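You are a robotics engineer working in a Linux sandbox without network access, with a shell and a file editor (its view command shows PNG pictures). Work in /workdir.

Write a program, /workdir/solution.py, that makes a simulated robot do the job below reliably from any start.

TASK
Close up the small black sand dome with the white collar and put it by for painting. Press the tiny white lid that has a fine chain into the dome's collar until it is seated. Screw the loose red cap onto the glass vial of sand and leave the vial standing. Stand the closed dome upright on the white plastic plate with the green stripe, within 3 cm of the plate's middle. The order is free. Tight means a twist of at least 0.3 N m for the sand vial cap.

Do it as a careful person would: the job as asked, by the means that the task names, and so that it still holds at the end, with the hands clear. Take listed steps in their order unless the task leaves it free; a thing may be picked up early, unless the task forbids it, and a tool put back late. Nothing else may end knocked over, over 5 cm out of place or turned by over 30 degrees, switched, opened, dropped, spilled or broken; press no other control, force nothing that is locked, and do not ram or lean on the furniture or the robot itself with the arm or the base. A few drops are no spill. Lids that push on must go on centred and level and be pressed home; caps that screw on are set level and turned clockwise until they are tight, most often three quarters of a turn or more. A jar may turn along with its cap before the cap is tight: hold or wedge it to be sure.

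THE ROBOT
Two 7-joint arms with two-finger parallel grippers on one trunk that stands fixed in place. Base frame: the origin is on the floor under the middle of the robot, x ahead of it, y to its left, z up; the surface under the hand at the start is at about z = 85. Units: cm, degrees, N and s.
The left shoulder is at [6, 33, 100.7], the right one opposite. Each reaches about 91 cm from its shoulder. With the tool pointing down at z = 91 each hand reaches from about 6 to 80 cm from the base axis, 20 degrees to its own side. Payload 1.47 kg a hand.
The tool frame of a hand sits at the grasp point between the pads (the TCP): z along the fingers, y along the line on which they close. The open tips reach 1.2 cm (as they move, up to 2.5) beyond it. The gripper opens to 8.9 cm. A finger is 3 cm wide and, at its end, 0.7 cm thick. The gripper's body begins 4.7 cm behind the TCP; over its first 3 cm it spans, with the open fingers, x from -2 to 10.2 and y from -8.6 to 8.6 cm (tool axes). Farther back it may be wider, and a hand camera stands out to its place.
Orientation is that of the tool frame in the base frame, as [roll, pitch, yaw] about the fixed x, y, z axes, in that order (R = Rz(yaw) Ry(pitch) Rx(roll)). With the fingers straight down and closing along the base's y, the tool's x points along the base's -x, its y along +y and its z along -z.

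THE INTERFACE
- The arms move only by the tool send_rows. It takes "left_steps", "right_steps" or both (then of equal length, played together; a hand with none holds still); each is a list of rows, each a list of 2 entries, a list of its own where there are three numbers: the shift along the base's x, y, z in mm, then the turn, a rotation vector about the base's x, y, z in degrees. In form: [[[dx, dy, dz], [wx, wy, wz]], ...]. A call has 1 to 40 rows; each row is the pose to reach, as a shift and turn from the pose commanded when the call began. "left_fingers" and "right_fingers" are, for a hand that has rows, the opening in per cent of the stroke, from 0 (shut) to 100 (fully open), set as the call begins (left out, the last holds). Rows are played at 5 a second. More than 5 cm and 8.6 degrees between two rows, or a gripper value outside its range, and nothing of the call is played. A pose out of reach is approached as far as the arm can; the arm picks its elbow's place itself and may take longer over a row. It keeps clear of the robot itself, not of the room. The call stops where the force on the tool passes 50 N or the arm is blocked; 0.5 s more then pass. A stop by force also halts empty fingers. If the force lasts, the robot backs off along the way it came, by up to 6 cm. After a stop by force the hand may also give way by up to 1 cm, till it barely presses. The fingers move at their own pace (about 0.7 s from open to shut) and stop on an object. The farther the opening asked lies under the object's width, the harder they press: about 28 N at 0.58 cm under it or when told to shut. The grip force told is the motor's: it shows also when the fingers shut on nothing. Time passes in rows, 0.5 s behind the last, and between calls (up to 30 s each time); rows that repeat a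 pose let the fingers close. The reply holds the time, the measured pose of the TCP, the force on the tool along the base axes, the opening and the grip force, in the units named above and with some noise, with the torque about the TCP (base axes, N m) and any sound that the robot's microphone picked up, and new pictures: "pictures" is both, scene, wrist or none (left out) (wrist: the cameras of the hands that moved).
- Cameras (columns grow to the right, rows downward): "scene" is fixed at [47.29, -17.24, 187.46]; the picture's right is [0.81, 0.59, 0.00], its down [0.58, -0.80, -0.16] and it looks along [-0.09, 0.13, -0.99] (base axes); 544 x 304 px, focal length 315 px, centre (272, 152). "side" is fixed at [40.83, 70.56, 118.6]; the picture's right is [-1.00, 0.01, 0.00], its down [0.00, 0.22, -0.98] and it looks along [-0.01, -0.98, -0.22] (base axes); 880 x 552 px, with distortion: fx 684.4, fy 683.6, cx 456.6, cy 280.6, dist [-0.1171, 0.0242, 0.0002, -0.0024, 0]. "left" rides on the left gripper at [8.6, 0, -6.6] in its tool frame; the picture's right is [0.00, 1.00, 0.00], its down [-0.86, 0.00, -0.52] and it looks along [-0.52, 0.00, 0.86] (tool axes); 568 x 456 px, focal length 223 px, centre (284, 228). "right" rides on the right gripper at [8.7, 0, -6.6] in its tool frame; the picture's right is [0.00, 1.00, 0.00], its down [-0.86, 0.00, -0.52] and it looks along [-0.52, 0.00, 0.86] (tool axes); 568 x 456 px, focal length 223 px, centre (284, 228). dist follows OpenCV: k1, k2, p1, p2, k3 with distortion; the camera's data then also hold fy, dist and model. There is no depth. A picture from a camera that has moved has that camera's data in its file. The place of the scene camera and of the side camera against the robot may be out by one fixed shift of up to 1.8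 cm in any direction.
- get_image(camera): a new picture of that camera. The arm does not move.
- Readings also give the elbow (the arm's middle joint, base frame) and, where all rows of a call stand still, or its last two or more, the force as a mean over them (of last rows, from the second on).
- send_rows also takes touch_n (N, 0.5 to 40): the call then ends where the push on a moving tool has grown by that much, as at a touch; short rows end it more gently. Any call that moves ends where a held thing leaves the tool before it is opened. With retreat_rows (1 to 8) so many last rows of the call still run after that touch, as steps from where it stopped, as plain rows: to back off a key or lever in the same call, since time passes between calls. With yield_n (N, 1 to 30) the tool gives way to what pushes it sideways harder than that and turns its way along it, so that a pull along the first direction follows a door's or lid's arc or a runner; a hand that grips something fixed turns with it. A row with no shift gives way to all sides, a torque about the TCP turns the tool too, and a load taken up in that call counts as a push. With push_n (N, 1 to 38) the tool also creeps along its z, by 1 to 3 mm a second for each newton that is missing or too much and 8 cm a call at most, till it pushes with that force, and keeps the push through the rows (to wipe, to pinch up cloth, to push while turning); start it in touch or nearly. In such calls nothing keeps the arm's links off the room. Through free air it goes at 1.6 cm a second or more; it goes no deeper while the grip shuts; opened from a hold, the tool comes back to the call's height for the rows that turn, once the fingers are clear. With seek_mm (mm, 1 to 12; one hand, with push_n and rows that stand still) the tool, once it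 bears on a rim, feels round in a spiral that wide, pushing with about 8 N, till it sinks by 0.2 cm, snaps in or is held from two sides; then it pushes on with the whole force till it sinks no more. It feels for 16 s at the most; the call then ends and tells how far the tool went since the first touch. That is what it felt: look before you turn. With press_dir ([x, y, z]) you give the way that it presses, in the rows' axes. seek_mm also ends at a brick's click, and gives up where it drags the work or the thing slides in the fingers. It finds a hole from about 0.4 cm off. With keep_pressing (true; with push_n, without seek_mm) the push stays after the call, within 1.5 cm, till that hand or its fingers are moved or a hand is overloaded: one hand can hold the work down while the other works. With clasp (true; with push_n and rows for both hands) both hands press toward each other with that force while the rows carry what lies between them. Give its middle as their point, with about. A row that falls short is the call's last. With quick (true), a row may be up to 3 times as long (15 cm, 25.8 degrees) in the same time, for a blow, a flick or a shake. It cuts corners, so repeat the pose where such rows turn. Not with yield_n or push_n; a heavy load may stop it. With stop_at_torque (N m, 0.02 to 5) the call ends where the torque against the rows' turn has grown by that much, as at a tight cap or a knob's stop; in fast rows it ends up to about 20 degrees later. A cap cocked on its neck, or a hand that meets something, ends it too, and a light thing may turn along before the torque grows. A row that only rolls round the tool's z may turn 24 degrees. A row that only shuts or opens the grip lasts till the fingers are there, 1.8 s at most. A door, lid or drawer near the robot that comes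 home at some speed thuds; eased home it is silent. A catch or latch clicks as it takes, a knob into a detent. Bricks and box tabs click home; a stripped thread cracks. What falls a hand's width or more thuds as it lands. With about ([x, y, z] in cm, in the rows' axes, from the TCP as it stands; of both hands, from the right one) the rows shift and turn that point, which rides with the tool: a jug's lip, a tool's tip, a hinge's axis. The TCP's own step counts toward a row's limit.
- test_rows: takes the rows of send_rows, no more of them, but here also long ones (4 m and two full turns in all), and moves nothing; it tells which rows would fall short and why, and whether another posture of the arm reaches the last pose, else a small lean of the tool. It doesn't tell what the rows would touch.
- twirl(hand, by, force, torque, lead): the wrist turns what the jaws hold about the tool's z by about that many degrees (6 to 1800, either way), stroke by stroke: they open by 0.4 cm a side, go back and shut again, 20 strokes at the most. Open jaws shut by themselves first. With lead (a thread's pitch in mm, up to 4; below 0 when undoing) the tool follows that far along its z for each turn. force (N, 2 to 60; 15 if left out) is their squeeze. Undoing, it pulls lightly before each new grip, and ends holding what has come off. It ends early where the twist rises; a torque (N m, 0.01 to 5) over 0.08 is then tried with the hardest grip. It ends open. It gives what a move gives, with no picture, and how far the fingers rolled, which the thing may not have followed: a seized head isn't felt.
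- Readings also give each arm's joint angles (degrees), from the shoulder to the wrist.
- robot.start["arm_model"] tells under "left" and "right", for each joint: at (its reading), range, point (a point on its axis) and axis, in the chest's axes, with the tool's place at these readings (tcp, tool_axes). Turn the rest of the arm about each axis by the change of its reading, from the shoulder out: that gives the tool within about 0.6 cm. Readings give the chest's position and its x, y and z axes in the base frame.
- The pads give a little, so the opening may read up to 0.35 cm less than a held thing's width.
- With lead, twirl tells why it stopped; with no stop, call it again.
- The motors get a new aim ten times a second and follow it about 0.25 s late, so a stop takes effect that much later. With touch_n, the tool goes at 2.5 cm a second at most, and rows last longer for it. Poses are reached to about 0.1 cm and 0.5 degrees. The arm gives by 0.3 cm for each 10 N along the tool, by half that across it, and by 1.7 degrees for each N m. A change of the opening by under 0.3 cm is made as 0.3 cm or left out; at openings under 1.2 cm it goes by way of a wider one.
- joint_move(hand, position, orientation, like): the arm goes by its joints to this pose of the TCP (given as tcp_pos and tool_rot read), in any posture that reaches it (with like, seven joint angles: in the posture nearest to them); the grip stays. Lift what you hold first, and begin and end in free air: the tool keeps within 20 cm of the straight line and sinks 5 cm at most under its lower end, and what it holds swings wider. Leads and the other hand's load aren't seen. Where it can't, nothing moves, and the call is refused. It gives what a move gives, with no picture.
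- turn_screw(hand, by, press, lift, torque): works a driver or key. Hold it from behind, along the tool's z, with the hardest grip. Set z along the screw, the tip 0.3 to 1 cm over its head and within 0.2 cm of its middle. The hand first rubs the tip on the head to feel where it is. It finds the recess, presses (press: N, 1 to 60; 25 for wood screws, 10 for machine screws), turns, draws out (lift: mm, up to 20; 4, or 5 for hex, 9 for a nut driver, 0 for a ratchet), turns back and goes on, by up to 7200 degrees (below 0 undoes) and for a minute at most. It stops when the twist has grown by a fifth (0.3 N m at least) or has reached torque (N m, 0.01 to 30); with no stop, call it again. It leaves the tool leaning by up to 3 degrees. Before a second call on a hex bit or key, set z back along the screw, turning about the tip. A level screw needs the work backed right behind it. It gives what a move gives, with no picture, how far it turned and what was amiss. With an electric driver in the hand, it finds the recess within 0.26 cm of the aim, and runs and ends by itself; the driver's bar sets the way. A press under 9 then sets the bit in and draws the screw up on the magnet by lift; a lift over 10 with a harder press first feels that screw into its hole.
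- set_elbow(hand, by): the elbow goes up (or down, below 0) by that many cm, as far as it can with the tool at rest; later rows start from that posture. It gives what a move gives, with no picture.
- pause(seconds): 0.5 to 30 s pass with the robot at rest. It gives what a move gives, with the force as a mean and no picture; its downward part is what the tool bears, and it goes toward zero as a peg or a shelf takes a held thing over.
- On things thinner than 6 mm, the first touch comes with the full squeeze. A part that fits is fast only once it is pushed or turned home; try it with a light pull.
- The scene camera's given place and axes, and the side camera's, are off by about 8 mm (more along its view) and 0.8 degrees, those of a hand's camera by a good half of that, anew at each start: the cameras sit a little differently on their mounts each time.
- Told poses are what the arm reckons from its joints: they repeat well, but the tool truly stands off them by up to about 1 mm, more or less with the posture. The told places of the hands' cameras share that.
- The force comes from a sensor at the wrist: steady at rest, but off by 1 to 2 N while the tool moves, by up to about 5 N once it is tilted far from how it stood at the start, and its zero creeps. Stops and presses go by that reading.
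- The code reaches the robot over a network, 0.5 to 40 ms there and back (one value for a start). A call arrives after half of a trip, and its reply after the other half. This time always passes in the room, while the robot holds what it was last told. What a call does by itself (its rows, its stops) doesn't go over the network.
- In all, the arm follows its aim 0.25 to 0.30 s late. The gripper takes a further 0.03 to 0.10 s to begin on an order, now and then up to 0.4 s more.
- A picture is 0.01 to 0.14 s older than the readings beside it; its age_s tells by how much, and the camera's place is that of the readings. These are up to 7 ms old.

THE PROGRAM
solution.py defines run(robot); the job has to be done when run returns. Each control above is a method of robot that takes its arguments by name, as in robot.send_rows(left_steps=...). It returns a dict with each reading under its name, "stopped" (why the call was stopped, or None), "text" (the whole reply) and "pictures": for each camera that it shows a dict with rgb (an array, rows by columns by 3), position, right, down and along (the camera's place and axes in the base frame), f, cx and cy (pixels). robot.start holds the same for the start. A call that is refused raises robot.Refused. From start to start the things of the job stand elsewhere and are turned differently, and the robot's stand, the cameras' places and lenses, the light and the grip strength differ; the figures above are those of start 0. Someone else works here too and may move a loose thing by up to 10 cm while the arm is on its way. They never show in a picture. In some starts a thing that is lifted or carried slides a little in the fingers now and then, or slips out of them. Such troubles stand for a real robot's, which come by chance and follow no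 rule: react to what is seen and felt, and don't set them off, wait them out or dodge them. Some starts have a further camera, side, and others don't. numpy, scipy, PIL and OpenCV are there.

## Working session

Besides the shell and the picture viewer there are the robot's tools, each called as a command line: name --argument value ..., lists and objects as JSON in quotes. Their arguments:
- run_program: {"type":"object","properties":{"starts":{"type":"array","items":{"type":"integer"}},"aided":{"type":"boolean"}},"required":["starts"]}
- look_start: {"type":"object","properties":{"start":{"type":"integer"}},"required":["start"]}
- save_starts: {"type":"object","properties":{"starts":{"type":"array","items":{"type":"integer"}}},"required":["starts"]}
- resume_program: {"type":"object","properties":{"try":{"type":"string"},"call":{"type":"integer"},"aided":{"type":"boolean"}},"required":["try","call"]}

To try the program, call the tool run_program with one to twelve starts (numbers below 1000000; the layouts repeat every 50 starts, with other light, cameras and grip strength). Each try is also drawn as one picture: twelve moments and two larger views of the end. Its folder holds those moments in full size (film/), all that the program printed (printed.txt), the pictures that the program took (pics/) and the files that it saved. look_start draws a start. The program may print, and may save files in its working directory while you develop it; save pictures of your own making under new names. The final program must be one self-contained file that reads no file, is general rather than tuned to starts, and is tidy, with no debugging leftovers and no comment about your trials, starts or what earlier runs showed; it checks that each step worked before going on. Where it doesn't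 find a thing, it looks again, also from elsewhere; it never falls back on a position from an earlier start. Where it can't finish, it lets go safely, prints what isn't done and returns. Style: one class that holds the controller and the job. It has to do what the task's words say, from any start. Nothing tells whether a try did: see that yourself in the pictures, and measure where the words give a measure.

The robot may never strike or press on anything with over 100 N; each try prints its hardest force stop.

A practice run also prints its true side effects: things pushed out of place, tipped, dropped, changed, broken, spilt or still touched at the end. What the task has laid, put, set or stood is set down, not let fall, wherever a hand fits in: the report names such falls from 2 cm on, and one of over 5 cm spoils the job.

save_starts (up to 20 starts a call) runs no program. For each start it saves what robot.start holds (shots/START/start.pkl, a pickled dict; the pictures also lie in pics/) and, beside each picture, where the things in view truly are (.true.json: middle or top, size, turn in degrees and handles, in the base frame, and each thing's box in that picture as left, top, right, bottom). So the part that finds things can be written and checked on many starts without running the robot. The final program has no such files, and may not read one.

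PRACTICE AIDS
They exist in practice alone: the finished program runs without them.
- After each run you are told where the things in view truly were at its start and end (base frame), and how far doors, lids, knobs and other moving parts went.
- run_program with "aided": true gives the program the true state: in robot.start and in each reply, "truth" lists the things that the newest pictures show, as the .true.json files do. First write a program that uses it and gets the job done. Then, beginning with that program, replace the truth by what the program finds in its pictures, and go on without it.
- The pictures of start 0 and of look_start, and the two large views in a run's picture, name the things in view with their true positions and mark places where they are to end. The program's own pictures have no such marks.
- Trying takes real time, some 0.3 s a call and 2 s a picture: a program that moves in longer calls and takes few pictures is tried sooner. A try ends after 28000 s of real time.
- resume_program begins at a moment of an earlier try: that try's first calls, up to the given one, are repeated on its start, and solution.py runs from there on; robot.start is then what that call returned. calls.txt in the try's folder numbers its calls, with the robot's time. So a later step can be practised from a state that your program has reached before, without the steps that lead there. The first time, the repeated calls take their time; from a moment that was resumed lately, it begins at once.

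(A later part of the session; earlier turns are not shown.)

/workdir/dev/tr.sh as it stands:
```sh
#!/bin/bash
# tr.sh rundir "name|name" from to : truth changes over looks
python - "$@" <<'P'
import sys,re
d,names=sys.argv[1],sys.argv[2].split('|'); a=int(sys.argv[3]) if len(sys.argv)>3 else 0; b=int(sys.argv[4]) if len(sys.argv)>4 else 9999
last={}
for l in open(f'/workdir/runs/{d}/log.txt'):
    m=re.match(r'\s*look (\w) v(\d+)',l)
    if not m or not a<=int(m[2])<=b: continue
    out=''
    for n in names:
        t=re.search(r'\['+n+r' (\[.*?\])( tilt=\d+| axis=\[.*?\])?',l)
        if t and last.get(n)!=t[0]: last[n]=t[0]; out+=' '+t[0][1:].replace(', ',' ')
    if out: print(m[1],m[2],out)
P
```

```bash
cd /workdir; cat src/6b_pick.py src/7_lid.py
```

```text
    # ---- picking up and setting down ----

    def grasps(self, hand, thing, pose, floor, yaws):
        """Grasps across a thing's axis, with the fingers as nearly along it as the surface under it allows."""
        for yaw in yaws:
            ahead, aside, up = heading(pose[3] - yaw, pose[4])
            slope, skew = (np.degrees(np.arctan2(ahead, up)) + 150) % 360 - 150, np.degrees(np.arcsin(aside))
            for lean in {np.clip(-slope, -62, 30), *((-40, 0) if pose[4] > 40 else ())} if abs(skew) < 19 else ():
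                angles, cant = np.array([yaw, lean, 0.0]), abs(slope + lean)
                out, _, down = heading(0, abs(lean))
                corner = np.clip(1.5 - (pose[2] - self.table - floor - thing.depth * down) / max(out, 0.01), 0, 1.05)
                spot = [np.sign(lean) * corner, 0, tip_reach(thing.width) - thing.depth]
                awkward = abs(SIDE[hand] * yaw - self.inward(hand, pose)) / 200
                yield pose[:3] - attitude(angles) @ spot, angles, 0.04 * skew ** 2 + cant / 20 + 60 * (cant > 22) + awkward

    def confirm(self, hand, name, pose):
        """Make sure, just before the fingers go round it, that the dome or the vial still stands where it stood."""
        merits = self.judge([self.look(hand)], *((BODY, "black") if name == "dome" else (VIAL, None)))
        if self.climb(merits, pose, np.array([0.1, 0.1, 0.1, 0, 0]), [0.3, 0.3, 0.3, 0, 0])[1] < 0.2:
            raise self.Setback(f"the {name} has been moved")

    def pick(self, hand, name, pose, under=None, yaws=None):
        """Close the fingers on a thing, which may rest on another. Keeps where it is in the tool frame."""
        thing = THINGS[name]._replace(depth=0.37) if under == "dome" else THINGS[name]
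        gap, floor = 1.4 * thing.width, pose[2] - 0.7 - self.table if name == "lid" and not under else 0
        self.map_room((name, under), floor)
        place, angles, _ = self.choose(hand, gap, self.grasps(hand, thing, pose, floor, yaws or SIDE[hand] * np.arange(20, 290, 3)))
        if place is None:
            raise self.Setback(f"the {name} is out of reach")
        self.map_room(floor=floor)
        self.travel(hand, place + max(4, thing.depth + 2.5) * UP, angles, gap)
        if thing.height > 4:
            self.confirm(hand, name, pose)
        if self.move(hand, place + 0.4 * UP, step=0.4, touch_n=4):
            raise self.Setback(f"something is in the way of the {name}")
        if self.move(hand, place - 0.3 * UP * (angles[1] < -45), step=0.1, touch_n=2):
            self.shift(hand, 0.03 * UP)
        self.fingers(hand, thing.width - (0.2 if name == "lid" else 0.5))
        if not self.holds(hand, name):
            raise self.Setback(f"the fingers missed the {name}")
        place, axes = self.pose(hand)
        self.held[hand] = SimpleNamespace(name=name, spot=(pose[:3] - place) @ axes * [1, 0, 1],
                                          axis=heading(pose[3], pose[4]) @ axes, free=under != "dome")
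        self.map_room(floor=floor)
        return self.held[hand]

    def carried(self, hand, held):
        """The pose of a thing in the fingers."""
        place, axes = self.pose(hand)
        x, y, z = axes @ held.axis
        return np.append(place + axes @ held.spot, np.degrees([np.arctan2(y, x), np.arctan2(np.hypot(x, y), z)]))

    def lift(self, hand, name, pose):
        held = self.pick(hand, name, pose)
        self.shift(hand, (4.5 if name == "lid" else 1.5) * UP, step=0.4)
        return held

    def take(self, hand, name):
        """Lift a thing off the bench, with the fingers along its axis; if need be, lay it down better first."""
        for _ in range(5):
            pose = self.locate(hand, name)
            if self.ease(hand, pose) < min(0, self.ease(OTHER[hand], pose)):
                self.carry(name, [])
            elif -self.lift(hand, name, pose).axis[2] > (0.87 if name == "lid" else 0.99):
                return
            else:
                self.lay(hand, self.free_spots(hand, pose))
        raise self.Setback(f"the {name} does not lie so that it can be taken")

    def carry(self, name, spots):
        """Move a thing to the best of these spots or, if no hand reaches both, to where either hand can get it."""
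        within = {hand: [(spot, cost) for spot, cost in spots if self.ease(hand, spot) > 1] for hand in SIDE}
        hand = max(("right", "left"), key=lambda hand: (min(self.ease(hand, self.places[name]), 2), bool(within[hand])))
        pose = self.locate(hand, name)
        self.lift(hand, name, pose)
        self.lay(hand, within[hand] or self.free_spots(hand, pose))

    def make_way(self, hindrance, **offers):
        """Move the first of these things that has a spot, on offer or free, at which the hindrance is small."""
        for name in filter(self.places.__contains__, offers):
            pose, good = self.places[name], []
            for spot, cost in offers[name] + self.free_spots("right", pose, 30):
                self.places[name] = spot
                good.append((spot, cost, hindrance()))
            self.places[name] = pose
            self.map_room()
            good = [(spot, cost + left) for spot, cost, left in good if left < 0.8 * HINDRANCE]
            if good:
                return self.carry(name, good)
        raise self.Setback("there is no room to work in")

    def free_spots(self, hand, origin, count=6):
        """Bare places on the bench, each with a cost for the way there, for what stands near and for the reach."""
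        bare = self.band(self.section(self.overview["left"] + self.overview["right"], "wood", 0), 0, 5)[::15, ::15]
        spots = np.array([[*AREA[0] + cell * 15 * CELL, self.table] for cell in np.argwhere(bare > 0.8)]).reshape(-1, 3)
        costs = (np.linalg.norm(spots - origin[:3], axis=1) / 15 - self.leeway(spots).clip(0, 9) / 1.5
                 + np.linalg.norm(spots[:, :2] - [48, 12 * SIDE[hand]], axis=1) / 10
                 + [sum(max(0, 4 - self.ease(side, spot)) for side in SIDE) / 2 for spot in spots])
        return [(spots[k], costs[k]) for k in np.argsort(costs)[:count]]

    def lay(self, hand, spots):
        """Set the held thing down at one of these spots, as nearly the way it should rest as the hand can turn it."""
        held, options = self.held[hand], []
        cant, hang = np.degrees(np.arctan2(-held.axis[0], -held.axis[2])), THINGS[held.name].hang
        ways = [(90, 76), (270, -76)] if held.name == "lid" else [(yaw, 0) for yaw in range(20, 290, 10)]
        for (spot, cost), (yaw, slope) in itertools.product(spots, ways):
            angles = np.array([SIDE[hand] * yaw, np.clip(cant - slope, -62, 30), 0])
            cost += abs(cant - slope - angles[1]) / 10 + abs(angles[0] - self.aim[hand][1][0]) / 200
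            options.append((spot + hang * UP - attitude(angles) @ held.spot, angles, cost))
        place, angles, _ = self.choose(hand, 1.4 * THINGS[held.name].width, options)
        if place is None:
            raise self.Setback(f"there is no place for the {held.name}")
        trail = heading(90 * SIDE[hand]) * 0.6 * (held.name == "lid")
        self.travel(hand, place + 1.5 * UP - 4 * trail, angles)
        if not self.shift(hand, 6 * (trail - UP), step=0.15, touch_n=3):
            raise self.Setback(f"the {held.name} found nothing to rest on")
        self.let_go(hand)

    def let_go(self, hand):
        """Open the fingers and draw them back along their length."""
        held, (place, axes) = self.held[hand], self.pose(hand)
        if held or place[2] < self.table + 18:
            self.held[hand] = None
            if held:
                self.note(held.name, self.carried(hand, held))
            self.fingers(hand, max(self.gap(hand), THINGS[held.name].width if held else 0) + 1.1)
            self.shift(hand, -5 * axes[:, 2], step=0.7)

    def feel_in(self, hand, place, pitch):
        """Dab round a place where the held thing rests on a rim, on two grids. Returns whether it sank in."""
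        grid = np.array([a * heading(0) + b * heading(60) for a, b in itertools.product(range(-3, 4), repeat=2)])
        between = grid + heading(30) / np.sqrt(3)
        for offset in sorted(grid, key=np.linalg.norm)[:19] + sorted(between, key=np.linalg.norm)[:27]:
            way = np.tile(np.concatenate(self.aim[hand]), (10, 1))
            way[2:, :2] = (place + pitch * offset)[:2]
            way[:, 2] = place[2] + np.array([0.4, 0.6, 0.6, 0.5, 0.3, 0.15, 0.05, -0.05, -0.13, -0.2])
            self.follow(hand, way, hold=2)
            if self.pose(hand)[0][2] < place[2] - 0.11:
                return True
        self.shift(hand, 0.8 * UP, step=0.4)
        return False

    # ---- the lid ----

    @staticmethod
    def upright(axis, yaw):
        """The tool's angles that stand this axis of its frame upright."""
        return np.array([yaw, np.clip(-np.degrees(np.arcsin(axis[0])), -62, 45), np.degrees(np.arctan2(axis[1], abs(axis[2])))])

    def watch_posts(self, collar):
        """Two poses from which the right camera sees the collar from the side, with their cost."""
        posts, total = [], 0
        for wanted in (-105, -55):
            options = []
            for bearing, slope in itertools.product(range(-125, -19, 5), (60, 52, 44, 30)):
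                angles = np.array([bearing - 90, 0, 5 - slope])
                place = collar + UP + 13 * heading(bearing, slope) - attitude(angles) @ [8.6, 0, -6.6]
                if all(35 <= abs(angles[0] - other[0]) <= 60 for _, other in posts):
                    options.append((place, angles, (60 - slope) / 4 + abs(bearing - wanted) / 30))
            place, angles, cost = self.choose("right", 0, options)
            if place is None:
                return [], cost
            posts, total = posts + [(place, angles)], total + cost
        return posts, total

    def dome_hindrance(self):
        """The cost of working on the dome where it stands."""
        collar = np.append(self.places["dome"][:2], self.table + 4.35)
        self.map_room(("dome",))
        cost = self.choose("left", 2.5, [(collar + 2.7 * UP, np.array([LID_YAW, 0, 0]), 0)])[2]
        self.map_room()
        return cost + self.watch_posts(collar)[1] / 2 + 10 * max(0, 1.5 - self.ease("left", collar, 12))

    def watch(self, posts, earlier=()):
        """Pictures from the posts and from the left hand, with the cameras' places shifted as for earlier ones."""
        order, views = sorted(range(2), key=lambda k: abs(posts[k][1][0] - self.aim["right"][1][0])), {}
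        for k in order:
            if np.linalg.norm(self.aim["right"][0] - posts[k][0]) > 0.1:
                self.travel("right", *posts[k], 0)
            views[k] = self.look("right")
        views = [views[0], views[1], self.look("left")]
        for view in views:
            view.free = self.free_pixels(view, 1)
        for view, before in zip(views, earlier):
            view.drift = before.drift
        return views

    def align(self, views, collar):
        """Shift the cameras' places till the views agree on the collar. Returns where that is."""
        found, _ = self.find_collar(views[:2], collar, 0.6)
        if np.linalg.norm((found - collar)[:2]) > 0.55:
            collar = np.append(found[:2], collar[2])
        for view in views:
            found, merit = self.find_collar([view], collar)
            if merit > 0.35:
                view.drift = collar - found
            elif view.hand == "right":
                raise self.Setback("the dome is not where it was")
        return collar

    def find_held_lid(self, views):
        """Correct where the lid is in the fingers by what the views show."""
        held, (place, axes) = self.held["left"], self.pose("left")
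        lid, _ = self.climb(self.judge(views, LID, None), self.carried("left", held),
                            np.array([0.15, 0.15, 0.15, 120, 8]), [0.1, 0.1, 0.1, 0, 0])
        held.spot, held.axis = (lid[:3] - place) @ axes, heading(lid[3], lid[4]) @ axes

    def bar_judge(self, views):
        """A function that tells, for each view, how well thin lines in it fit poses of the bar at the chain's end."""
        images = [cv2.GaussianBlur(np.dstack([view.log, np.float32(view.free)]), (0, 0), 0.7) for view in views]
        marks = np.linspace(-1.4, 1.4, 28)
        weights = np.select([abs(marks) < 0.15, abs(marks) < 1.05], [0, 1], -0.6)

        def merits(poses):
            points, found = poses[:, None, :3] + heading(poses[:, 3], poses[:, 4])[:, None] * marks[:, None], []
            for view, image in zip(views, images):
                pixels = self.project(view, points)
                span = pixels[:, -1:] - pixels[:, :1] + 1e-6
                on, *beside = (self.sample(image, pixels + unit(span)[..., ::-1] * [far, -far]) for far in (0, 3, -3))
                ridge = np.linalg.norm(on[..., :3] - np.array(beside)[..., :3], axis=3).min(0)
                found.append((ridge / (ridge + 0.15) - 0.35) * on[..., 3] @ weights * np.linalg.norm(span[:, 0], axis=1) / 900)
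            return np.array(found)

        return merits

    def find_bar(self, views, guess):
        """The middle of the hanging bar, and the way to its lower end."""
        merits = self.bar_judge(views)
        found = [self.climb(merits, np.append(guess, [bearing, 105]), np.array([0.18, 0.18, 0.18, 15, 20]), [0.2, 0.2, 0.2, 0, 0])
                 for bearing in range(0, 360, 30)]
        bar, _ = max(found, key=lambda fitted: fitted[1])
        along = heading(bar[3], bar[4])
        return bar[:3], along * -np.sign(along[2])

    def find_collar(self, views, collar, doubt=0.17):
        found, merit = self.climb(self.judge(views, COLLAR, "white"), np.append(collar, [0, 0]),
                                  np.array([doubt, doubt, 0.15, 0, 0]), 0.004 / np.array([doubt, doubt, 0.15, 1, 1]) ** 2)
        return found[:3], merit

    def tug(self, over, collar):
        """Raise the lid bit by bit. Returns whether the chain stirs the dome, which shows that the bar is inside."""
        seen = []
        for height in (-1.2, *np.arange(-0.7, 0.6, 0.15)):
            self.move("left", over + height * UP, step=0.1, hold=3)
            view = self.look("right")
            seen.append(self.project(view, self.find_collar([view], collar)[0]))
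            if np.linalg.norm(seen[-1] - seen[0]) > 2.5:
                self.move("left", over - 1.2 * UP, step=0.08, hold=5)
                return True
        return False

    def thread_lid(self, collar):
        """Let the bar down through the collar, lower end first, and stand the lid on the collar's rim."""
        held, (posts, _) = self.held["left"], self.watch_posts(collar)
        if not posts:
            raise self.Setback("the right hand finds no place to watch the collar from")
        angles = self.upright(held.axis, LID_YAW)
        over = collar + CHAIN * UP - attitude(angles) @ held.spot
        if held.free:
            self.travel("left", over + 2.2 * UP, angles)
        else:
            self.move("left", np.append(self.aim["left"][0][:2], over[2] - 1.4), step=0.2)
            self.move("left", over - 1.2 * UP, angles, step=0.3, turn=5)
            views = self.watch(posts)
            collar = self.align(views, collar)
            self.threaded = self.threaded or self.tug(over, collar)
        paths = iter(THREADING[:1] * 2 + THREADING[1:] + THREADING)
        while not self.threaded:
            held.free, path = True, next(paths, None)
            if path is None:
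                raise self.Setback("the bar does not go through the collar")
            self.move("left", over + 1.8 * UP, step=0.3, hold=25)
            views = self.watch(posts)
            collar = self.align(views, collar)
            bar, low = self.find_bar(views, self.aim["left"][0] + attitude(angles) @ held.spot - CHAIN * UP)
            over, way = self.aim["left"][0] + collar - bar, [np.concatenate(self.aim["left"])]
            for along, height, step in path:
                way.extend(self.line(way[-1], np.append(over + along * low * [1, 1, 0] + height * UP, angles), step))
            held.free = False
            self.follow("left", np.array(way[1:]), hold=15)
            self.threaded = self.tug(over, collar)
        self.stand_lid(self.watch(posts, views), collar)

    def stand_lid(self, views, collar):
        """Stand the lid on the collar, so far off its middle that it cannot tip into the hole."""
        collar, _ = self.find_collar(views, collar)
        self.find_held_lid(views)
        held = self.held["left"]
        angles = self.upright(held.axis, LID_YAW)
        place = collar + 0.4 * heading(next(self.sides)) + PLUG * UP - attitude(angles) @ held.spot
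        self.move("left", place + 0.7 * UP, angles, step=0.2, turn=3)
        self.move("left", place - 0.4 * UP, step=0.05, touch_n=2)
        self.let_go("left")

    def lid_on_dome(self, collar, covered):
        """The lid's pose, if the last close views show it on the collar or hanging from it."""
        if covered:
            rests, found = [(0.35, PLUG, 0)], []
        elif "lid" in self.places and np.linalg.norm(self.places["lid"][:2] - collar[:2]) < 6:
            rests, found = [(1.5, 0.2, 70), (2.3, -0.9, 120)], [(None, 0.25)]
        else:
            return None
        merits = self.judge(self.views, LID, "white")
        for (out, height, tilt), bearing in itertools.product(rests, range(0, 360, 60)):
            lid, merit = self.climb(merits, np.append(collar + out * heading(bearing) + height * UP, [bearing, tilt]),
                                    np.array([0.15, 0.15, 0.1, 30, 8 * (out > 1)]) * (1 + out), [0.02, 0.02, 0.2, 0, 0])
            if covered or np.linalg.norm(lid[:2] - collar[:2]) > 1.1:
                found.append((lid, merit))
        return max(found, key=lambda fitted: fitted[1])[0]

    def guide(self, edge, angles, origin, path):
        """Lead the lid's edge, a point in the tool frame, along a path. Returns whether nothing held it up."""
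        way = []
        for start, goal in itertools.pairwise(np.array(path, float)):
            for along, height, tilt in np.linspace(start[:3], goal[:3], int(goal[3]) + 1)[1:]:
                leaning = angles - [0, tilt, 0]
                way.append(np.append(origin + along * heading(angles[0]) + height * UP - attitude(leaning) @ edge, leaning))
        self.follow("left", np.vstack([self.line(np.concatenate(self.aim["left"]), way[0], 0.2, 3), way]), hold=3)
        return self.pose("left")[0][2] - way[-1][2] < 0.07

    def centre_lid(self, collar, lid):
        """Take the lid where it stands on the rim, dip its edge into the collar, and level it while that draws the dome."""
        self.pick("left", "lid", lid, under="dome")
        (place, axes), angles = self.pose("left"), self.aim["left"][1]
        edge = (np.append(lid[:2], collar[2]) + LID[0, 1] * heading(angles[0]) - place) @ axes
        for offset in [0, *0.15 * heading(angles[0] + np.array([90, 270, 180, 0]))]:
            self.shift("left", 0.6 * UP, step=0.2)
            if self.guide(edge, angles, collar + offset, DIPPING):
                if self.guide(edge, angles, collar + offset, DIPPING[-1:] + LEVELLING):
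                    return self.let_go("left")
                break
        self.thread_lid(collar)

    def push_down(self, collar, force):
        """Come down on the dome with the shut fingers. Returns how high over the collar their tips came to rest."""
        level, angles = collar + tip_reach(0) * UP, np.array([self.inward("left", collar), 0, 0])
        self.travel("left", level + 2.6 * UP, angles, 0)
        touched = self.move("left", level + 1.6 * UP, step=0.4, touch_n=4, hold=3)
        if touched or not self.move("left", level - (0.6 + force / 25) * UP, step=0.08, touch_n=force):
            raise self.Setback("the dome is not where it was")
        height = self.pose("left")[0][2] - level[2]
        self.shift("left", 2.6 * UP, step=0.8)
        return height

    def feel_collar(self, collar):
        """Touch the open collar, and correct by that the heights that the pictures give."""
        error = self.push_down(collar, 2)
        if abs(error) > 0.4:
            raise self.Setback("the collar is not as high as it looks")
        self.table, self.rim = self.table + error, collar[2] + error
        for hand in SIDE:
            self.fit_mount(hand, self.matches[hand])
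        return collar + error * UP

    def press_lid(self, collar):
        """Press the lid till it snaps in, and feel whether it then stands as low as a seated one."""
        for force in (12, 20, 30):
            self.push_down(collar, force)
            if "snap" in self.sound:
                break
        self.seated = 0.5 < self.push_down(collar, 2) < 0.85 and ("snap" in self.sound or self.tried[-2:] == ["press"] * 2)

    def close_dome(self):
        """One round of closing the dome, begun with a look at how far that has got. Returns whether it is closed."""
        collar = self.locate("left", "dome")[:3]
        covered = self.shows(collar, "white")
        if covered and self.seated:
            return True
        if covered and self.rim:
            collar = np.append(collar[:2], self.rim)
        lid = self.lid_on_dome(collar, covered)
        if lid is None:
            self.locate("left", "vial")
        if self.dome_hindrance() > HINDRANCE:
            self.make_way(self.dome_hindrance, dome=[])
        elif lid is None:
            collar = self.feel_collar(collar)
            self.take("left", "lid")
            self.threaded, self.tried = False, []
            self.thread_lid(collar)
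        elif not (covered and self.threaded):
            self.pick("left", "lid", lid, under="dome")
            self.thread_lid(collar)
        elif np.linalg.norm(lid[:2] - collar[:2]) > 0.17 and self.tried[-3:] != ["centre"] * 3:
            self.tried.append("centre")
            self.centre_lid(collar, lid)
        elif self.tried[-1:] == ["press"] and (lid[2] > collar[2] + 0.46 or self.tried[-2:] == ["press"] * 2):
            self.tried.append("lift")
            self.pick("left", "lid", np.append(lid[:2], [collar[2] + 0.55, 0, 0]), "dome", [50 + next(self.sides) / 2])
            self.thread_lid(collar)
        else:
            self.tried.append("press")
            self.press_lid(collar)
        return False

    def put_dome_by(self):
        """One round of standing the dome on the plate. Returns whether it stands there."""
        plate, dome = self.locate("right", "plate"), self.locate("right", "dome")
        if np.linalg.norm(dome[:2] - plate[:2]) < 1.5:
            return True
        self.locate("right", "vial")
        self.carry("dome", [(plate, 0)])
        return False
```

```bash
cd /workdir; cat src/8_vial.py src/9_run.py; cat dev/wrap.py; cat dev/mk.sh; cat dev/ov2.sh; cat dev/lg.sh
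```

```text
    # ---- the vial ----

    def side_grasp(self, vial):
        """How the left hand can hold the vial from the side and leave the right wrist room to turn, with the cost."""
        options = []
        for yaw in np.arange(203 - self.inward("right", vial), self.inward("left", vial) - 25, 3):
            angles = np.array([yaw, -75, 0])
            place = vial[:3] + 3.6 * UP - 1.6 * attitude(angles)[:, 2]
            cramped = max(0, self.spare_reach("left", place + 6 * heading(yaw), angles) - 33)
            options.append((place, angles, (140 - yaw) / 30 + cramped / 2 + 20 * max(0, -self.ease("right", vial, 12))))
        self.map_room(("vial", "cap"))
        grasp = self.choose("left", 4.5, options, way=None)
        self.map_room()
        return grasp

    def hold_vial(self, vial, place, angles):
        self.travel("left", place + 6 * heading(angles[0]), angles, 4.5)
        self.confirm("left", "vial", vial)
        if self.move("left", place, step=0.4, touch_n=6):
            raise self.Setback("something is in the way of the vial")
        self.fingers("left", 3.2)
        self.fingers("left", 0)
        if not self.holds("left", "vial"):
            raise self.Setback("the fingers missed the vial")

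    def set_cap(self, vial, angles):
        """Feel for the vial's rim with the held cap, then for its neck, and leave the cap on the thread."""
        place = vial[:3] + 7.15 * UP - attitude(angles) @ self.held["right"].spot
        self.travel("right", place + 2 * UP + 0.6 * attitude(angles)[:, 1], angles)
        if not self.shift("right", -3 * UP, step=0.08, touch_n=2):
            raise self.Setback("the cap did not meet the vial")
        if not self.feel_in("right", np.append(place[:2], self.pose("right")[0][2]), 0.2):
            raise self.Setback("the cap does not go over the vial's neck")
        self.held["right"].free = False
        self.shift("right", -UP, step=0.08, touch_n=3)
        self.let_go("right")

    def examine_cap(self, vial, yaws):
        """The pose of the cap on the vial, as the right camera sees it."""
        views = []
        for yaw in yaws:
            self.move("right", vial[:3] + 12 * UP, np.array([yaw, 0, 0]), gap=6)
            views.append(self.look("right"))
        merits = self.judge(views, CAP, "red")
        found = [self.climb(merits, np.append(vial[:3] + 6.7 * UP, [bearing, 0]), np.array([0.2, 0.2, 0.2, 30, 5]))
                 for bearing in (0, 60, 120)]
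        cap, merit = max(found, key=lambda fitted: fitted[1])
        if merit < 0.25:
            raise self.Setback("the cap is not on the vial")
        return cap

    def tighten(self, cap, first, last):
        """Turn the cap clockwise in strokes between two yaws, and in small steps once it is snug, till it is tight."""
        thing, snug = THINGS["cap"], False
        place = cap[:3] + (tip_reach(thing.width) - thing.depth) * UP
        self.move("right", place + 2 * UP, np.array([first, 0, 0]), gap=3.8)
        if self.move("right", place, step=0.2, touch_n=3):
            raise self.Setback("something is in the way of the cap")
        for _ in range(int(480 / (first - last)) + 1):
            slack = self.state["right_ft_torque"][2]
            self.fingers("right", 0)
            if not self.holds("right", "cap"):
                raise self.Setback("the fingers missed the cap")
            if not snug:
                end = place - PITCH * (first - last) / 360 * UP
                snug = self.move("right", end, np.array([last, 0, 0]), turn=4, stop_at_torque=0.15)
            if snug:
                for step in range(int((self.aim["right"][1][0] - last + 3) / 1.4)):
                    self.move("right", angles=self.aim["right"][1] - [1.4, 0, 0], hold=2)
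                    twist = self.state["right_ft_torque"][2] - slack
                    if twist >= TWIST:
                        return
                    if step > 4 and twist < 0.12:
                        snug = False
                        break
            place = place - PITCH * (first - self.aim["right"][1][0]) / 360 * UP
            self.fingers("right", 3.8)
            self.move("right", place, np.array([first, 0, 0]))
        raise self.Setback("the cap does not get tight")

    def cap_vial(self):
        """One round of capping the vial. Returns whether it stands there with its cap tight."""
        vial = self.locate("left", "vial")
        capped = self.shows(vial[:3] + 7.1 * UP, "red")
        if capped and self.tight:
            return True
        place, angles, hindrance = self.side_grasp(vial)
        if hindrance > HINDRANCE:
            self.make_way(lambda: self.side_grasp(self.places["vial"])[2], dome=[(self.locate("right", "plate"), -20)], vial=[])
            return False
        middle = angles[0] - 360
        first, last = middle + 40, max(middle - 40, -150 - self.inward("right", vial))
        level = np.array([(first + last) / 2, 0, 0])
        if not capped:
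            self.take("right", "cap")
        self.travel("right", vial[:3] - 15 * heading(middle) + 11 * UP, level)
        self.hold_vial(vial, place, angles)
        if not capped:
            self.set_cap(vial, level)
        cap = self.examine_cap(vial, (last, level[0], first))
        if abs(cap[4]) > 9 or cap[2] > self.table + 7.0:
            self.pick("right", "cap", cap, under="vial", yaws=[level[0]])
            raise self.Setback("the cap does not sit on the thread")
        self.tighten(cap, first, last)
        self.let_go("right")
        self.tight = self.examine_cap(vial, (last, level[0], first))[2] < self.table + 6.7
        self.park("right")
        self.let_go("left")
        return False

    # ---- the whole job ----

    def recover(self):
        """Free both hands: set down what can be carried, and let go of the rest where it is."""
        self.misses, self.chosen = self.misses + self.chosen, []
        for hand in ("right", "left"):
            held = self.held[hand]
            self.aim_here(hand)
            if held and held.free and self.holds(hand, held.name):
                held.free = False
                self.shift(hand, 1.5 * UP, step=0.4)
            else:
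                with contextlib.suppress(self.Setback):
                    self.let_go(hand)
                self.unwind(hand)
        for hand in SIDE:
            if self.held[hand]:
                self.park(OTHER[hand])
                self.lay(hand, self.free_spots(hand, self.aim[hand][0]))
        self.upset = False

    def insist(self, step, rounds):
        """Repeat a step, with a recovery after each setback, till it reports that its work is done."""
        for _ in range(rounds):
            try:
                if self.upset:
                    self.recover()
                if step():
                    return True
            except (self.Setback, self.robot.Refused) as trouble:
                print(f"Setback: {trouble}")
                self.upset = True
        return False

    def stand_clear(self):
        for hand in SIDE:
            self.park(hand)
        return True

    def run(self):
        self.insist(self.take_stock, 3)
        steps = [(self.close_dome, "the dome is not closed"), (self.cap_vial, "the vial's cap is not tight"),
                 (self.put_dome_by, "the dome does not stand on the plate")]
        undone = [complaint for step, complaint in steps if not self.insist(step, 20)]
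        self.insist(self.stand_clear, 3)
        print("Not done: " + "; ".join(undone) + "." if undone else "All done.")


def run(robot):
    Job(robot).run()



# ======== dev wrapper ========
import sys, pickle, time, traceback, functools, os
np.set_printoptions(precision=2, suppress=True, linewidth=220)
LOG = open('log.txt', 'w')
def log(*a):
    LOG.write(" ".join(map(str, a)) + "\n"); LOG.flush()
def brief(v):
    if isinstance(v, SimpleNamespace): return f'<v{getattr(v,"n","")}>'
    if isinstance(v, np.ndarray): return str(v.round(2)).replace('\n','') if v.size < 13 else f'<{v.shape}>'
    if isinstance(v, (list, tuple)): return '(' + ','.join(brief(x) for x in v[:4]) + (')' if len(v) < 5 else '..)') if len(v) < 15 else f'<{len(v)}>'
    if isinstance(v, (float, np.floating)): return f'{v:.2f}'
    return getattr(v, '__name__', str(v))[:60]
class Spy:
    KEEP = ('sand dome', 'sand vial', 'sand vial cap', 'chained dome lid', 'lid chain toggle', 'styrene plate')
    def __init__(s, robot):
        s.r = robot; s.start = robot.start; s.Refused = robot.Refused; s.calls = 0; s.q = [0]; s.t = 0; s.T = {}; s.note(robot.start)
    def note(s, r):
        s.now = {t['name']: t for t in r.get('truth') or [] if t['name'] in s.KEEP and 'centre' in t}; s.T.update(s.now)
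    def __getattr__(s, n):
        def call(**k):
            r = getattr(s.r, n)(**k); s.calls += 1
            if r.get('truth'): s.note(r)
            if n in ('set_elbow', 'joint_move'): log('      ', n, np.round(s.q).astype(int), np.round(r[k['hand'] + '_joint angles']).astype(int), r[k['hand'] + '_elbow'], r['clock'] - s.t)
            if 'clock' in r and n == 'send_rows': s.t = r['clock']; s.q = r[('left' if 'left_steps' in k else 'right') + '_joint angles']
            if r.get('heard'): log('      HEARD', r['heard'])
            if r.get('stopped') and 'as was asked' not in r['stopped']: log('      STOP', s.calls, r['stopped'][:150])
            return r
        return call
def truth(J, *names):
    return ' '.join(f"[{n.split()[-1]} {t['centre']}" + ''.join(f' {k}={t[k]}' for k in ('tilt', 'axis') if k in t) + ']' for n, t in J.robot.now.items() if not names or n.split()[-1] in names)
DEPTH = [0]
def traced(name):
    f = getattr(Job, name)
    @functools.wraps(f)
    def g(self, *a, **k):
        t = time.process_time(); quiet = name in QUIET
        if not quiet: log('  ' * DEPTH[0] + f'>{name}{brief(a)} #{self.robot.calls} t={self.state["clock"]:.0f}')
        DEPTH[0] += 1
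        try: r = f(self, *a, **k)
        except Exception as e:
            log('  ' * DEPTH[0] + f'!{name} {e!r} #{self.robot.calls}'); raise
        finally: DEPTH[0] -= 1
        if quiet or r is not None: log('  ' * DEPTH[0] + f'<{name}{brief(a) if quiet else ""} = {brief(r)} ({time.process_time() - t:.1f}s)')
        return r
    setattr(Job, name, g)
QUIET = 'find choose has_chain shows'.split()
SKIP = 'fit_mount ease lift rest carried orient_cap note round_about grasps twist find_collar insist run spot fit calibrate bar_judge span Setback line follow upright carry spare_reach route lid_grasps pose gap aim_here move shift fingers holds reaches inward straighten park look take_in free_pixels camera project plane flatten grain match_table sweep fuse cell map_room skin leeway clearance travel likeness section band oblong sample outline judge climb candidates scan'.split()
for _n, _f in list(vars(Job).items()):
    if not _n.startswith('_') and _n not in SKIP and type(_f).__name__ == 'function': traced(_n)
_look = Job.look
def look(self, hand):
    p = self.robot.get_image(camera=hand)['pictures'][hand]; v = self.take_in(hand, p); v.n = self.robot.calls
    pickle.dump((p, self.robot.now, {k: x for k, x in self.state.items() if k not in ('pictures', 'truth')}, hand, dict(self.mount), self.table), open(f'v{v.n}.pkl', 'wb'))
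    log('  ' * DEPTH[0] + f'look {hand[0]} v{v.n}', brief(np.concatenate(self.aim[hand]).round(1)), truth(self, *SHOW))
    return v
Job.look = look
_move = Job.follow
def move(self, hand, *a, **k):
    try: r = _move(self, hand, *a, **k); return r
    finally:
        S = self.state
        if VERBOSE or sys.exc_info()[0] or k.keys() & {'touch_n', 'stop_at_torque'} or sys._getframe(1).f_code.co_name in ('feel_in', 'guide') or sys._getframe(2).f_code.co_name == 'tighten' or np.linalg.norm(S[hand + '_contact_force']) > 6:
            log('  ' * DEPTH[0] + f'mv {hand[0]} #{self.robot.calls}', S[hand + '_tcp_pos'], brief(self.aim[hand][1].round()), 'F', S[hand + '_contact_force'], 'Tz', S[hand + '_ft_torque'][2], 'g', S[hand + '_finger_gap'], S[hand + '_finger_force'], 'stop' if S['stopped'] else '', np.round(S[hand + '_joint angles']).astype(int) if VERBOSE or sys.exc_info()[0] else '', brief(a[0][-1].round(1)) if sys.exc_info()[0] else '', S['text'][:200] if sys.exc_info()[0] else '')
Job.follow = move
import builtins
def print(*a):
    log('PRINT', *a)
    if not str(a[0]).startswith(('Setback','The lid may')): builtins.print(*a)
_climb = Job.climb
def climb(self, *a, **k):
    r = _climb(self, *a, **k)
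    if sys._getframe(1).f_code.co_name in CLIMBS or sys._getframe(2).f_code.co_name in CLIMBS: log('  ' * DEPTH[0] + 'climb', brief(r))
    return r
Job.climb = climb
CLIMBS = ('confirm', 'find_bar_x', 'examine_cap', 'find_held_lid', 'align')
VERBOSE = False; SHOW = ()
def run(robot):
    J = Job(Spy(robot))
    try: main(J)
    except Exception: log(traceback.format_exc()); print(traceback.format_exc().splitlines()[-1][:150])
    import resource; log('RSS', resource.getrusage(0).ru_maxrss // 1024, 'CPU', time.process_time())
    state = {k: v for k, v in vars(J).items() if k in ('mount', 'table', 'relief', 'places', 'aim')}
    pickle.dump(state, open('state.pkl', 'wb'))
_holds = Job.holds
def holds(self, hand, name):
    r = _holds(self, hand, name); log('  ' * DEPTH[0] + 'holds', name, r, self.gap(hand), self.state[hand + '_finger_force']); return r
Job.holds = holds
def main(J): J.run()
def restore(J, d):
    vars(J).update({k: v for k, v in pickle.load(open(f'/workdir/runs/{d}/state.pkl', 'rb')).items() if k != 'aim'}); J.map_room()
def zf(J, h='left'):
    S = J.state; return f"{np.array(S[h + '_tcp_pos'])} F{np.array(S.get(h + '_mean force', S[h + '_contact_force']))} g{S[h + '_finger_gap']}"
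#!/bin/bash
# mk.sh [experiment file]  -> solution.py with dev wrapper ; mk.sh final -> clean
cd /workdir
if [ "$1" = final ]; then cat src/*.py > solution.py; else cat src/*.py dev/wrap.py $1 > solution.py; fi
python -m py_compile solution.py && python -m pyflakes solution.py 2>/dev/null | head; wc -l solution.py
#!/bin/bash
/workdir/dev/ov.sh $1 | cut -c1-700
for d in /workdir/runs/$1_start*; do echo "$(basename $d | sed 's/.*start//') guide $(grep "<guide" $d/log.txt | sed 's/.*= \(.\).*/\1/' | tr -d '\n') push $(grep "<push_down" $d/log.txt | sed 's/.*= \([-0-9.]*\).*/\1/' | tr '\n' ' ') rim $(grep "<feel_collar" $d/log.txt | sed 's/.* \(8[0-9.]*\) *\].*/\1/' | tr '\n' ' ') T $(python -c "import pickle;print(round(pickle.load(open('$d/state.pkl','rb'))['table'],2))") $(/workdir/dev/tr.sh $(basename $d) lid | tail -1 | cut -d' ' -f4-) $(/workdir/dev/tr.sh $(basename $d) cap | tail -1| cut -d' ' -f4-)"; done
#!/bin/bash
# compact log view: lg.sh rundir [from-pattern]
awk -v p="${2:-.}" '$0~p{f=1} f' /workdir/runs/$1/log.txt | grep -v "look \|<find(\|>inspect\|<inspect\|>locate\|set_elbow\|joint_move\|>survey\|^left_\|>let_go\|has_chain\|>confirm\|>side_grasp\|<side_grasp\|>find_\|>watch\|<watch\|<pick\|<take\|>lid_on\|>examine_cap\|the torque grew" | sed 's/  */ /g; s/\[ /[/g; s/ 0\. 0\. \]/]/g; s/ ([0-9.]*s)$//' | cut -c1-${3:-130}
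```

```bash
cd /workdir; grep -n "pick\|holds\|<locate\|!take\|<choose\|PRINT" runs/054_start109/log.txt | sed 's/  */ /g' | cut -c1-200 | head -90; dev/tr.sh 054_start109 lid | head -40
```

```text
40: <locate = [38.85 1.05 89.44 0. 0. ] (2.4s)
50: <locate = [ 51.8 -17.58 85.04 0. 0. ] (1.5s)
52: <choose(left,2.50,(([38.85 1.05 92.16],[280 0 0],0))) = ([38.85 1.05 92.16],[280 0 0],0.00) (0.0s)
54: <choose(right,0,<88>) = ([29.78 -4.03 93.17],[-185 0 -55],0.33) (0.2s)
55: <choose(right,0,<24>) = ([35.16 -8.68 93.17],[-145 0 -55],0.00) (0.1s)
75: <locate = [68.5 16.43 86.19 91.1 76. ] (27.0s)
76: >pick(left,lid,[68.5 16.43 86.19 91.1 76. ]) #64 t=186
77: <choose(left,1.96,grasps) = ([68.27 17.6 87.98],[101. -62. 0.],11.06) (0.1s)
80: holds lid False 1.41 3.3
81: !pick Setback('the fingers missed the lid') #70
82: !take Setback('the fingers missed the lid') #70
84:PRINT Setback: the fingers missed the lid
99: <locate = [38.87 1.03 89.43 0. 0. ] (1.3s)
110: <locate = [ 51.79 -17.6 85.03 0. 0. ] (1.3s)
112: <choose(left,2.50,(([38.87 1.03 92.11],[280 0 0],0))) = ([38.87 1.03 92.11],[280 0 0],0.00) (0.0s)
114: <choose(right,0,<88>) = ([29.79 -4.05 93.12],[-185 0 -55],0.33) (0.1s)
115: <choose(right,0,<24>) = ([35.18 -8.69 93.12],[-145 0 -55],0.00) (0.0s)
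134: <locate = [68.19 16.37 86.15 91.62 76. ] (17.3s)
135: >pick(left,lid,[68.19 16.37 86.15 91.62 76. ]) #99 t=284
136: <choose(left,1.96,grasps) = ([67.84 17.51 87.95],[107. -62. 0.],10.87) (0.1s)
139: holds lid False 1.44 4.0
140: !pick Setback('the fingers missed the lid') #105
141: !take Setback('the fingers missed the lid') #105
143:PRINT Setback: the fingers missed the lid
160: <locate = [38.86 1.05 89.37 0. 0. ] (0.7s)
172: <locate = [ 51.72 -17.62 84.99 0. 0. ] (0.9s)
174: <choose(left,2.50,(([38.86 1.05 92.07],[280 0 0],0))) = ([38.86 1.05 92.07],[280 0 0],0.00) (0.0s)
176: <choose(right,0,<88>) = ([29.79 -4.03 93.09],[-185 0 -55],0.33) (0.1s)
177: <choose(right,0,<24>) = ([35.17 -8.68 93.09],[-145 0 -55],0.00) (0.0s)
196: <locate = [68.24 16.32 86.14 88.48 76. ] (19.0s)
197: >pick(left,lid,[68.24 16.32 86.14 88.48 76. ]) #137 t=388
198: <choose(left,1.96,grasps) = ([68.13 17.5 87.94],[ 95. -62. 0.],12.98) (0.1s)
201: holds lid False 1.41 4.0
202: !pick Setback('the fingers missed the lid') #143
203: !take Setback('the fingers missed the lid') #143
205:PRINT Setback: the fingers missed the lid
222: <locate = [38.87 1.04 89.37 0. 0. ] (0.9s)
234: <locate = [ 51.78 -17.6 84.99 0. 0. ] (1.0s)
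236: <choose(left,2.50,(([38.87 1.04 92.07],[280 0 0],0))) = ([38.87 1.04 92.07],[280 0 0],0.00) (0.0s)
238: <choose(right,0,<88>) = ([29.79 -4.04 93.08],[-185 0 -55],0.33) (0.2s)
239: <choose(right,0,<24>) = ([35.18 -8.68 93.08],[-145 0 -55],0.00) (0.0s)
258: <locate = [68. 16.19 86.11 84.96 76. ] (14.1s)
259: >pick(left,lid,[68. 16.19 86.11 84.96 76. ]) #175 t=492
260: <choose(left,1.96,grasps) = ([67.78 17.36 87.91],[101. -62. 0.],22.74) (0.1s)
263: holds lid False 1.44 4.0
264: !pick Setback('the fingers missed the lid') #181
265: !take Setback('the fingers missed the lid') #181
267:PRINT Setback: the fingers missed the lid
282: <locate = [38.86 1.05 89.41 0. 0. ] (0.9s)
293: <locate = [ 51.8 -17.6 84.96 0. 0. ] (0.9s)
295: <choose(left,2.50,(([38.86 1.05 92.09],[280 0 0],0))) = ([38.86 1.05 92.09],[280 0 0],0.00) (0.0s)
297: <choose(right,0,<88>) = ([29.78 -4.03 93.1 ],[-185 0 -55],0.33) (0.2s)
298: <choose(right,0,<24>) = ([35.17 -8.68 93.1 ],[-145 0 -55],0.00) (0.0s)
317: <locate = [67.86 16.21 86.15 85.73 76. ] (18.0s)
318: >pick(left,lid,[67.86 16.21 86.15 85.73 76. ]) #210 t=588
319: <choose(left,1.96,grasps) = ([67.76 17.39 87.95],[ 95. -62. 0.],24.09) (0.1s)
323: holds lid True 1.41 4.4
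324: <pick = <v> (0.8s)
327: <choose(right,0,<88>) = ([29.78 -4.03 93.1 ],[-185 0 -55],0.33) (0.2s)
328: <choose(right,0,<24>) = ([35.17 -8.68 93.1 ],[-145 0 -55],0.00) (0.1s)
340:PRINT Setback: stopped in row 6 (left hand): the held thing left the tool; the commanded pose is now the measured one
344: holds lid False 1.15 0.0
356: <locate = [38.86 1.05 89.38 0. 0. ] (0.8s)
367: <locate = [ 51.78 -17.6 84.95 0. 0. ] (1.1s)
369: <choose(left,2.50,(([38.86 1.05 92.06],[280 0 0],0))) = ([38.86 1.05 92.06],[280 0 0],0.00) (0.0s)
371: <choose(right,0,<88>) = ([29.78 -4.03 93.07],[-185 0 -55],0.33) (0.1s)
372: <choose(right,0,<24>) = ([34.34 -8.32 93.07],[-150 0 -55],0.17) (0.0s)
397: <locate = [ 68.14 17.84 85.61 192.26 76. ] (36.5s)
398: >pick(left,lid,[ 68.14 17.84 85.61 192.26 76. ]) #256 t=720
399: <choose(left,1.96,grasps) = ([66.95 17.73 87.41],[185. -62. 0.],30.11) (0.1s)
402: holds lid False 1.25 0.0
403: !pick Setback('the fingers missed the lid') #262
404: !take Setback('the fingers missed the lid') #262
406:PRINT Setback: the fingers missed the lid
421: <locate = [38.85 1.05 89.38 0. 0. ] (0.8s)
431: <locate = [ 51.79 -17.61 84.96 0. 0. ] (1.2s)
433: <choose(left,2.50,(([38.85 1.05 92.07],[280 0 0],0))) = ([38.85 1.05 92.07],[280 0 0],0.00) (0.0s)
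435: <choose(right,0,<88>) = ([29.77 -4.03 93.08],[-185 0 -55],0.33) (0.2s)
436: <choose(right,0,<24>) = ([34.33 -8.31 93.08],[-150 0 -55],0.17) (0.1s)
456: <locate = [ 68.58 17.71 85.87 181.92 76. ] (18.2s)
457: >pick(left,lid,[ 68.58 17.71 85.87 181.92 76. ]) #292 t=816
458: <choose(left,1.96,grasps) = ([67.38 17.73 87.67],[179. -62. 0.],6.29) (0.1s)
462: holds lid False 1.25 1.7
463: !pick Setback('the fingers missed the lid') #298
464: !take Setback('the fingers missed the lid') #298
466:PRINT Setback: the fingers missed the lid
482: <locate = [38.84 1.06 89.41 0. 0. ] (0.8s)
494: <locate = [ 51.78 -17.6 85.02 0. 0. ] (1.1s)
496: <choose(left,2.50,(([38.84 1.06 92.08],[280 0 0],0))) = ([38.84 1.06 92.08],[280 0 0],0.00) (0.0s)
498: <choose(right,0,<88>) = ([29.77 -4.02 93.1 ],[-185 0 -55],0.33) (0.2s)
l 3  lid [68.6 16.3 86.0] tilt=76
l 74  lid [68.3 16.3 86.0] tilt=75
l 109  lid [68.3 16.2 86.1] tilt=75
l 147  lid [68.1 16.1 86.1] tilt=75
l 185  lid [68.0 16.1 86.0] tilt=76
l 223  lid [68.4 18.1 85.7] tilt=75
l 267  lid [68.9 17.9 85.7] tilt=75
l 304  lid [68.9 17.8 85.6] tilt=76
l 341  lid [69.2 17.6 85.7] tilt=75
l 378  lid [69.1 17.4 85.7] tilt=75
l 446  lid [69.2 17.3 85.7] tilt=78
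l 484  lid [46.9 12.3 85.7] tilt=75
l 499  lid [47.1 12.2 85.7] tilt=75
r 536  lid [38.8 1.1 94.4] tilt=4
r 543  lid [39.0 1.1 90.9] tilt=4
r 545  lid [39.0 1.1 91.4] tilt=4
r 547  lid [39.0 1.1 91.5] tilt=4
r 549  lid [39.1 1.2 91.6] tilt=4
r 551  lid [39.0 1.1 90.9] tilt=4
l 561  lid [38.9 1.4 89.8] tilt=0
l 578  lid [38.6 1.4 89.3] tilt=0
l 594  lid [38.6 1.3 89.2] tilt=0
r 773  lid [46.1 -33.9 89.5] tilt=1
```

```bash
cd /workdir; for d in runs/05[2-4]_start*; do echo "$(basename $d) $(grep 'holds' $d/log.txt | sed 's/ *holds //; s/True/T/; s/False/F/' | tr '\n' ';' | cut -c1-330)"; done; sed -n 76,84p runs/054_start109/log.txt | cut -c1-220;  sed -n 318,345p runs/054_start109/log.txt | cut -c1-220
```

```text
052_start68 
053_start100 lid T 1.41 16.9;lid T 1.45 16.8;lid T 1.45 16.8;lid T 1.41 16.5;lid T 1.45 16.8;cap T 2.88 16.5;vial T 2.75 28.2;cap T 2.88 28.3;cap T 2.92 27.7;cap T 2.88 27.8;cap T 2.92 27.6;cap T 2.88 28.3;cap T 2.88 28.2;cap T 2.92 27.8;dome T 4.12 17.9;
053_start101 lid T 1.4 16.4;lid T 1.44 18.6;lid T 1.44 18.9;lid T 1.44 19.0;cap T 2.92 17.9;vial T 2.72 25.9;cap T 2.88 25.6;cap T 2.88 25.1;cap T 2.88 26.5;cap T 2.88 25.8;dome T 4.12 17.4;
053_start102 lid T 1.4 16.4;lid T 1.45 17.5;cap T 2.88 17.6;cap F 2.37 0.0;cap T 2.92 17.2;vial T 2.76 25.8;cap T 2.92 25.6;cap T 2.88 26.5;cap T 2.92 26.1;cap T 2.88 26.2;dome T 4.0 17.6;
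053_start103 lid T 1.44 18.9;lid T 1.44 16.8;cap T 2.92 16.3;vial T 2.77 27.8;cap T 2.89 27.6;cap T 2.89 27.9;cap T 2.92 27.9;cap T 2.89 27.8;cap T 2.92 27.7;cap T 2.92 27.7;cap T 2.89 28.1;dome T 4.06 18.1;
053_start104 lid T 1.4 18.3;lid F 1.16 0.0;lid T 1.4 18.5;lid T 1.44 17.2;lid T 1.4 17.0;lid T 1.44 17.5;cap T 2.88 16.4;vial T 2.76 28.3;cap T 2.93 27.8;cap T 2.88 28.3;cap T 2.93 27.2;cap T 2.93 27.7;cap T 2.93 27.7;cap T 2.88 27.8;dome T 4.05 17.9;
053_start106 lid T 1.45 17.8;lid T 1.45 17.9;dome T 4.08 17.9;cap T 2.92 16.3;vial T 2.75 27.9;cap T 2.88 28.3;cap T 2.88 28.0;cap T 2.88 27.7;cap T 2.88 27.2;cap T 2.88 27.8;cap T 2.88 28.2;cap T 2.88 28.1;
053_start78 lid T 1.4 18.2;lid F 1.25 0.5;lid F 1.2 0.9;lid F 1.16 0.1;cap T 2.93 17.5;vial T 2.8 27.6;cap T 2.88 27.8;cap T 2.93 27.8;cap T 2.88 27.4;cap T 2.93 28.2;dome T 4.12 17.5;
053_start79 lid T 1.39 18.0;lid T 1.43 17.2;lid T 1.43 16.9;cap T 2.92 16.1;vial T 2.79 27.3;cap T 2.92 27.5;cap T 2.89 27.8;cap T 2.89 27.6;cap T 2.89 27.8;dome T 4.11 17.8;
054_start105 lid T 1.4 19.0;lid T 1.43 16.8;dome T 4.11 18.2;cap T 2.89 17.0;vial T 2.76 28.1;cap T 2.91 27.5;cap T 2.91 27.9;cap T 2.91 28.0;cap T 2.91 27.9;
054_start107 lid T 1.4 17.7;lid T 1.44 16.8;cap T 2.89 18.2;vial T 2.76 28.1;cap T 2.89 28.1;cap T 2.89 28.0;cap T 2.92 28.2;cap T 2.89 27.8;dome T 4.12 17.9;
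054_start108 lid T 1.4 17.5;lid T 1.44 17.7;dome T 4.03 17.8;cap T 2.87 16.8;vial T 2.73 27.8;cap T 2.87 27.9;cap T 2.9 28.6;cap T 2.87 28.5;cap T 2.9 28.0;cap T 2.87 28.5;
054_start109 lid F 1.41 3.3;lid F 1.44 4.0;lid F 1.41 4.0;lid F 1.44 4.0;lid T 1.41 4.4;lid F 1.15 0.0;lid F 1.25 0.0;lid F 1.25 1.7;lid F 1.22 0.0;lid F 1.31 3.0;lid F 1.22 0.3;lid T 1.44 4.3;lid F 1.44 4.0;lid T 1.44 4.3;lid T 1.41 4.2;cap T 2.88 21.1;vial T 2.75 22.2;cap T 2.91 21.2;cap T 2.91 21.2;cap T 2.91 21.3;vial T 2.75 22.4;cap T 2
054_start110 lid T 1.44 18.4;lid T 1.44 16.5;cap T 2.88 17.1;cap F 2.36 0.0;cap T 2.92 16.2;vial T 2.72 28.1;cap T 2.92 27.4;cap T 2.88 28.7;cap T 2.92 27.9;cap T 2.88 27.8;cap T 2.88 27.8;dome T 4.12 18.5;
054_start111 lid T 1.41 18.4;lid T 1.41 17.4;lid T 1.32 17.4;lid T 1.43 18.1;cap T 2.88 16.7;cap F 2.35 0.1;cap T 2.88 16.6;vial T 2.73 27.9;cap T 2.88 27.6;cap T 2.93 27.7;cap T 2.88 27.7;cap T 2.88 28.1;cap T 2.93 27.3;dome T 4.11 18.1;
054_start78 lid T 1.4 18.2;lid T 1.44 17.1;cap T 2.93 16.9;vial T 2.8 28.4;cap T 2.88 27.4;cap T 2.88 27.5;cap T 2.88 28.0;cap T 2.93 28.2;dome T 4.12 17.9;
054_start79 lid T 1.39 16.9;lid T 1.43 17.5;cap T 2.92 16.2;vial T 2.79 27.5;cap T 2.89 27.6;cap T 2.89 27.3;cap T 2.89 27.8;cap T 2.89 27.8;dome T 4.08 18.5;
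    >pick(left,lid,[68.5  16.43 86.19 91.1  76.  ]) #64 t=186
      <choose(left,1.96,grasps) = ([68.27 17.6  87.98],[101. -62.   0.],11.06) (0.1s)
      mv l #67 [68.2, 17.61, 88.34] [101. -62.   0.] F [-1.3, -0.2, -0.6] Tz 0.17 g 1.95 0.1    
      mv l #68 [68.22, 17.59, 87.93] [101. -62.  -0.] F [-1.1, -0.2, 0.2] Tz 0.13 g 1.95 0.5 stop   
      holds lid False 1.41 3.3
      !pick Setback('the fingers missed the lid') #70
    !take Setback('the fingers missed the lid') #70
  !close_dome Setback('the fingers missed the lid') #70
PRINT Setback: the fingers missed the lid
    >pick(left,lid,[67.86 16.21 86.15 85.73 76.  ]) #210 t=588
      <choose(left,1.96,grasps) = ([67.76 17.39 87.95],[ 95. -62.   0.],24.09) (0.1s)
       set_elbow [ -33   43   40   92   43   58 -113] [ -16   37   17   90   58   67 -119] [27.29, 37.71, 121.0] 1.1999999999999318
      mv l #214 [67.75, 17.4, 88.37] [ 95. -62.   0.] F [-1.1, 0.5, -0.8] Tz 0.15 g 1.95 0.0    
      mv l #215 [67.74, 17.42, 87.93] [ 95. -62.   1.] F [-1.3, 0.2, 0.0] Tz 0.17 g 1.95 0.0 stop   
      holds lid True 1.41 4.4
    <pick = <v> (0.8s)
  >thread_lid([38.86  1.05 89.38]) #218 t=629
    >watch_posts([38.86  1.05 89.38]) #218 t=629
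      <choose(right,0,<88>) = ([29.78 -4.03 93.1 ],[-185    0  -55],0.33) (0.2s)
      <choose(right,0,<24>) = ([35.17 -8.68 93.1 ],[-145    0  -55],0.00) (0.1s)
    <watch_posts = ((([29.78 -4.03 93.1 ],[-185    0  -55]),([35.17 -8.68 93.1 ],[-145    0  -55])),0.33) (0.2s)
      STOP 219 stopped in row 6 (left hand): the held thing left the tool; the commanded pose is now the measured one
    mv l #219 [64.19, 15.76, 97.33] [ 96. -45.   1.] F [-0.7, 0.4, -0.6] Tz 0.09 g 1.15 0.0 stop [ -10   22   15   97   45   62 -103] [ 38.9   2.5  96.4 280.   13.9  -9. ] clock: 631.3
left_tcp_pos: [64.19, 15.76, 97.33]
left_tool_rot: [179.4, -44.7, -84.3]
left_contact_force: [-0.7, 0.4, -0.6]
left_ft_torque: [-0.07, -0.09, 0.09]
left_finger_gap: 1.15
left_finger_force
    !thread_lid Setback('stopped in row 6 (left hand): the held thing left the tool; the commanded pose is now the measured one') #219
  !close_dome Setback('stopped in row 6 (left hand): the held thing left the tool; the commanded pose is now the measured one') #219
PRINT Setback: stopped in row 6 (left hand): the held thing left the tool; the commanded pose is now the measured one
>recover() #219 t=631
  >let_go(right) #219 t=631
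  >unwind(right) #219 t=631
  holds lid False 1.15 0.0
  >let_go(left) #219 t=631
```

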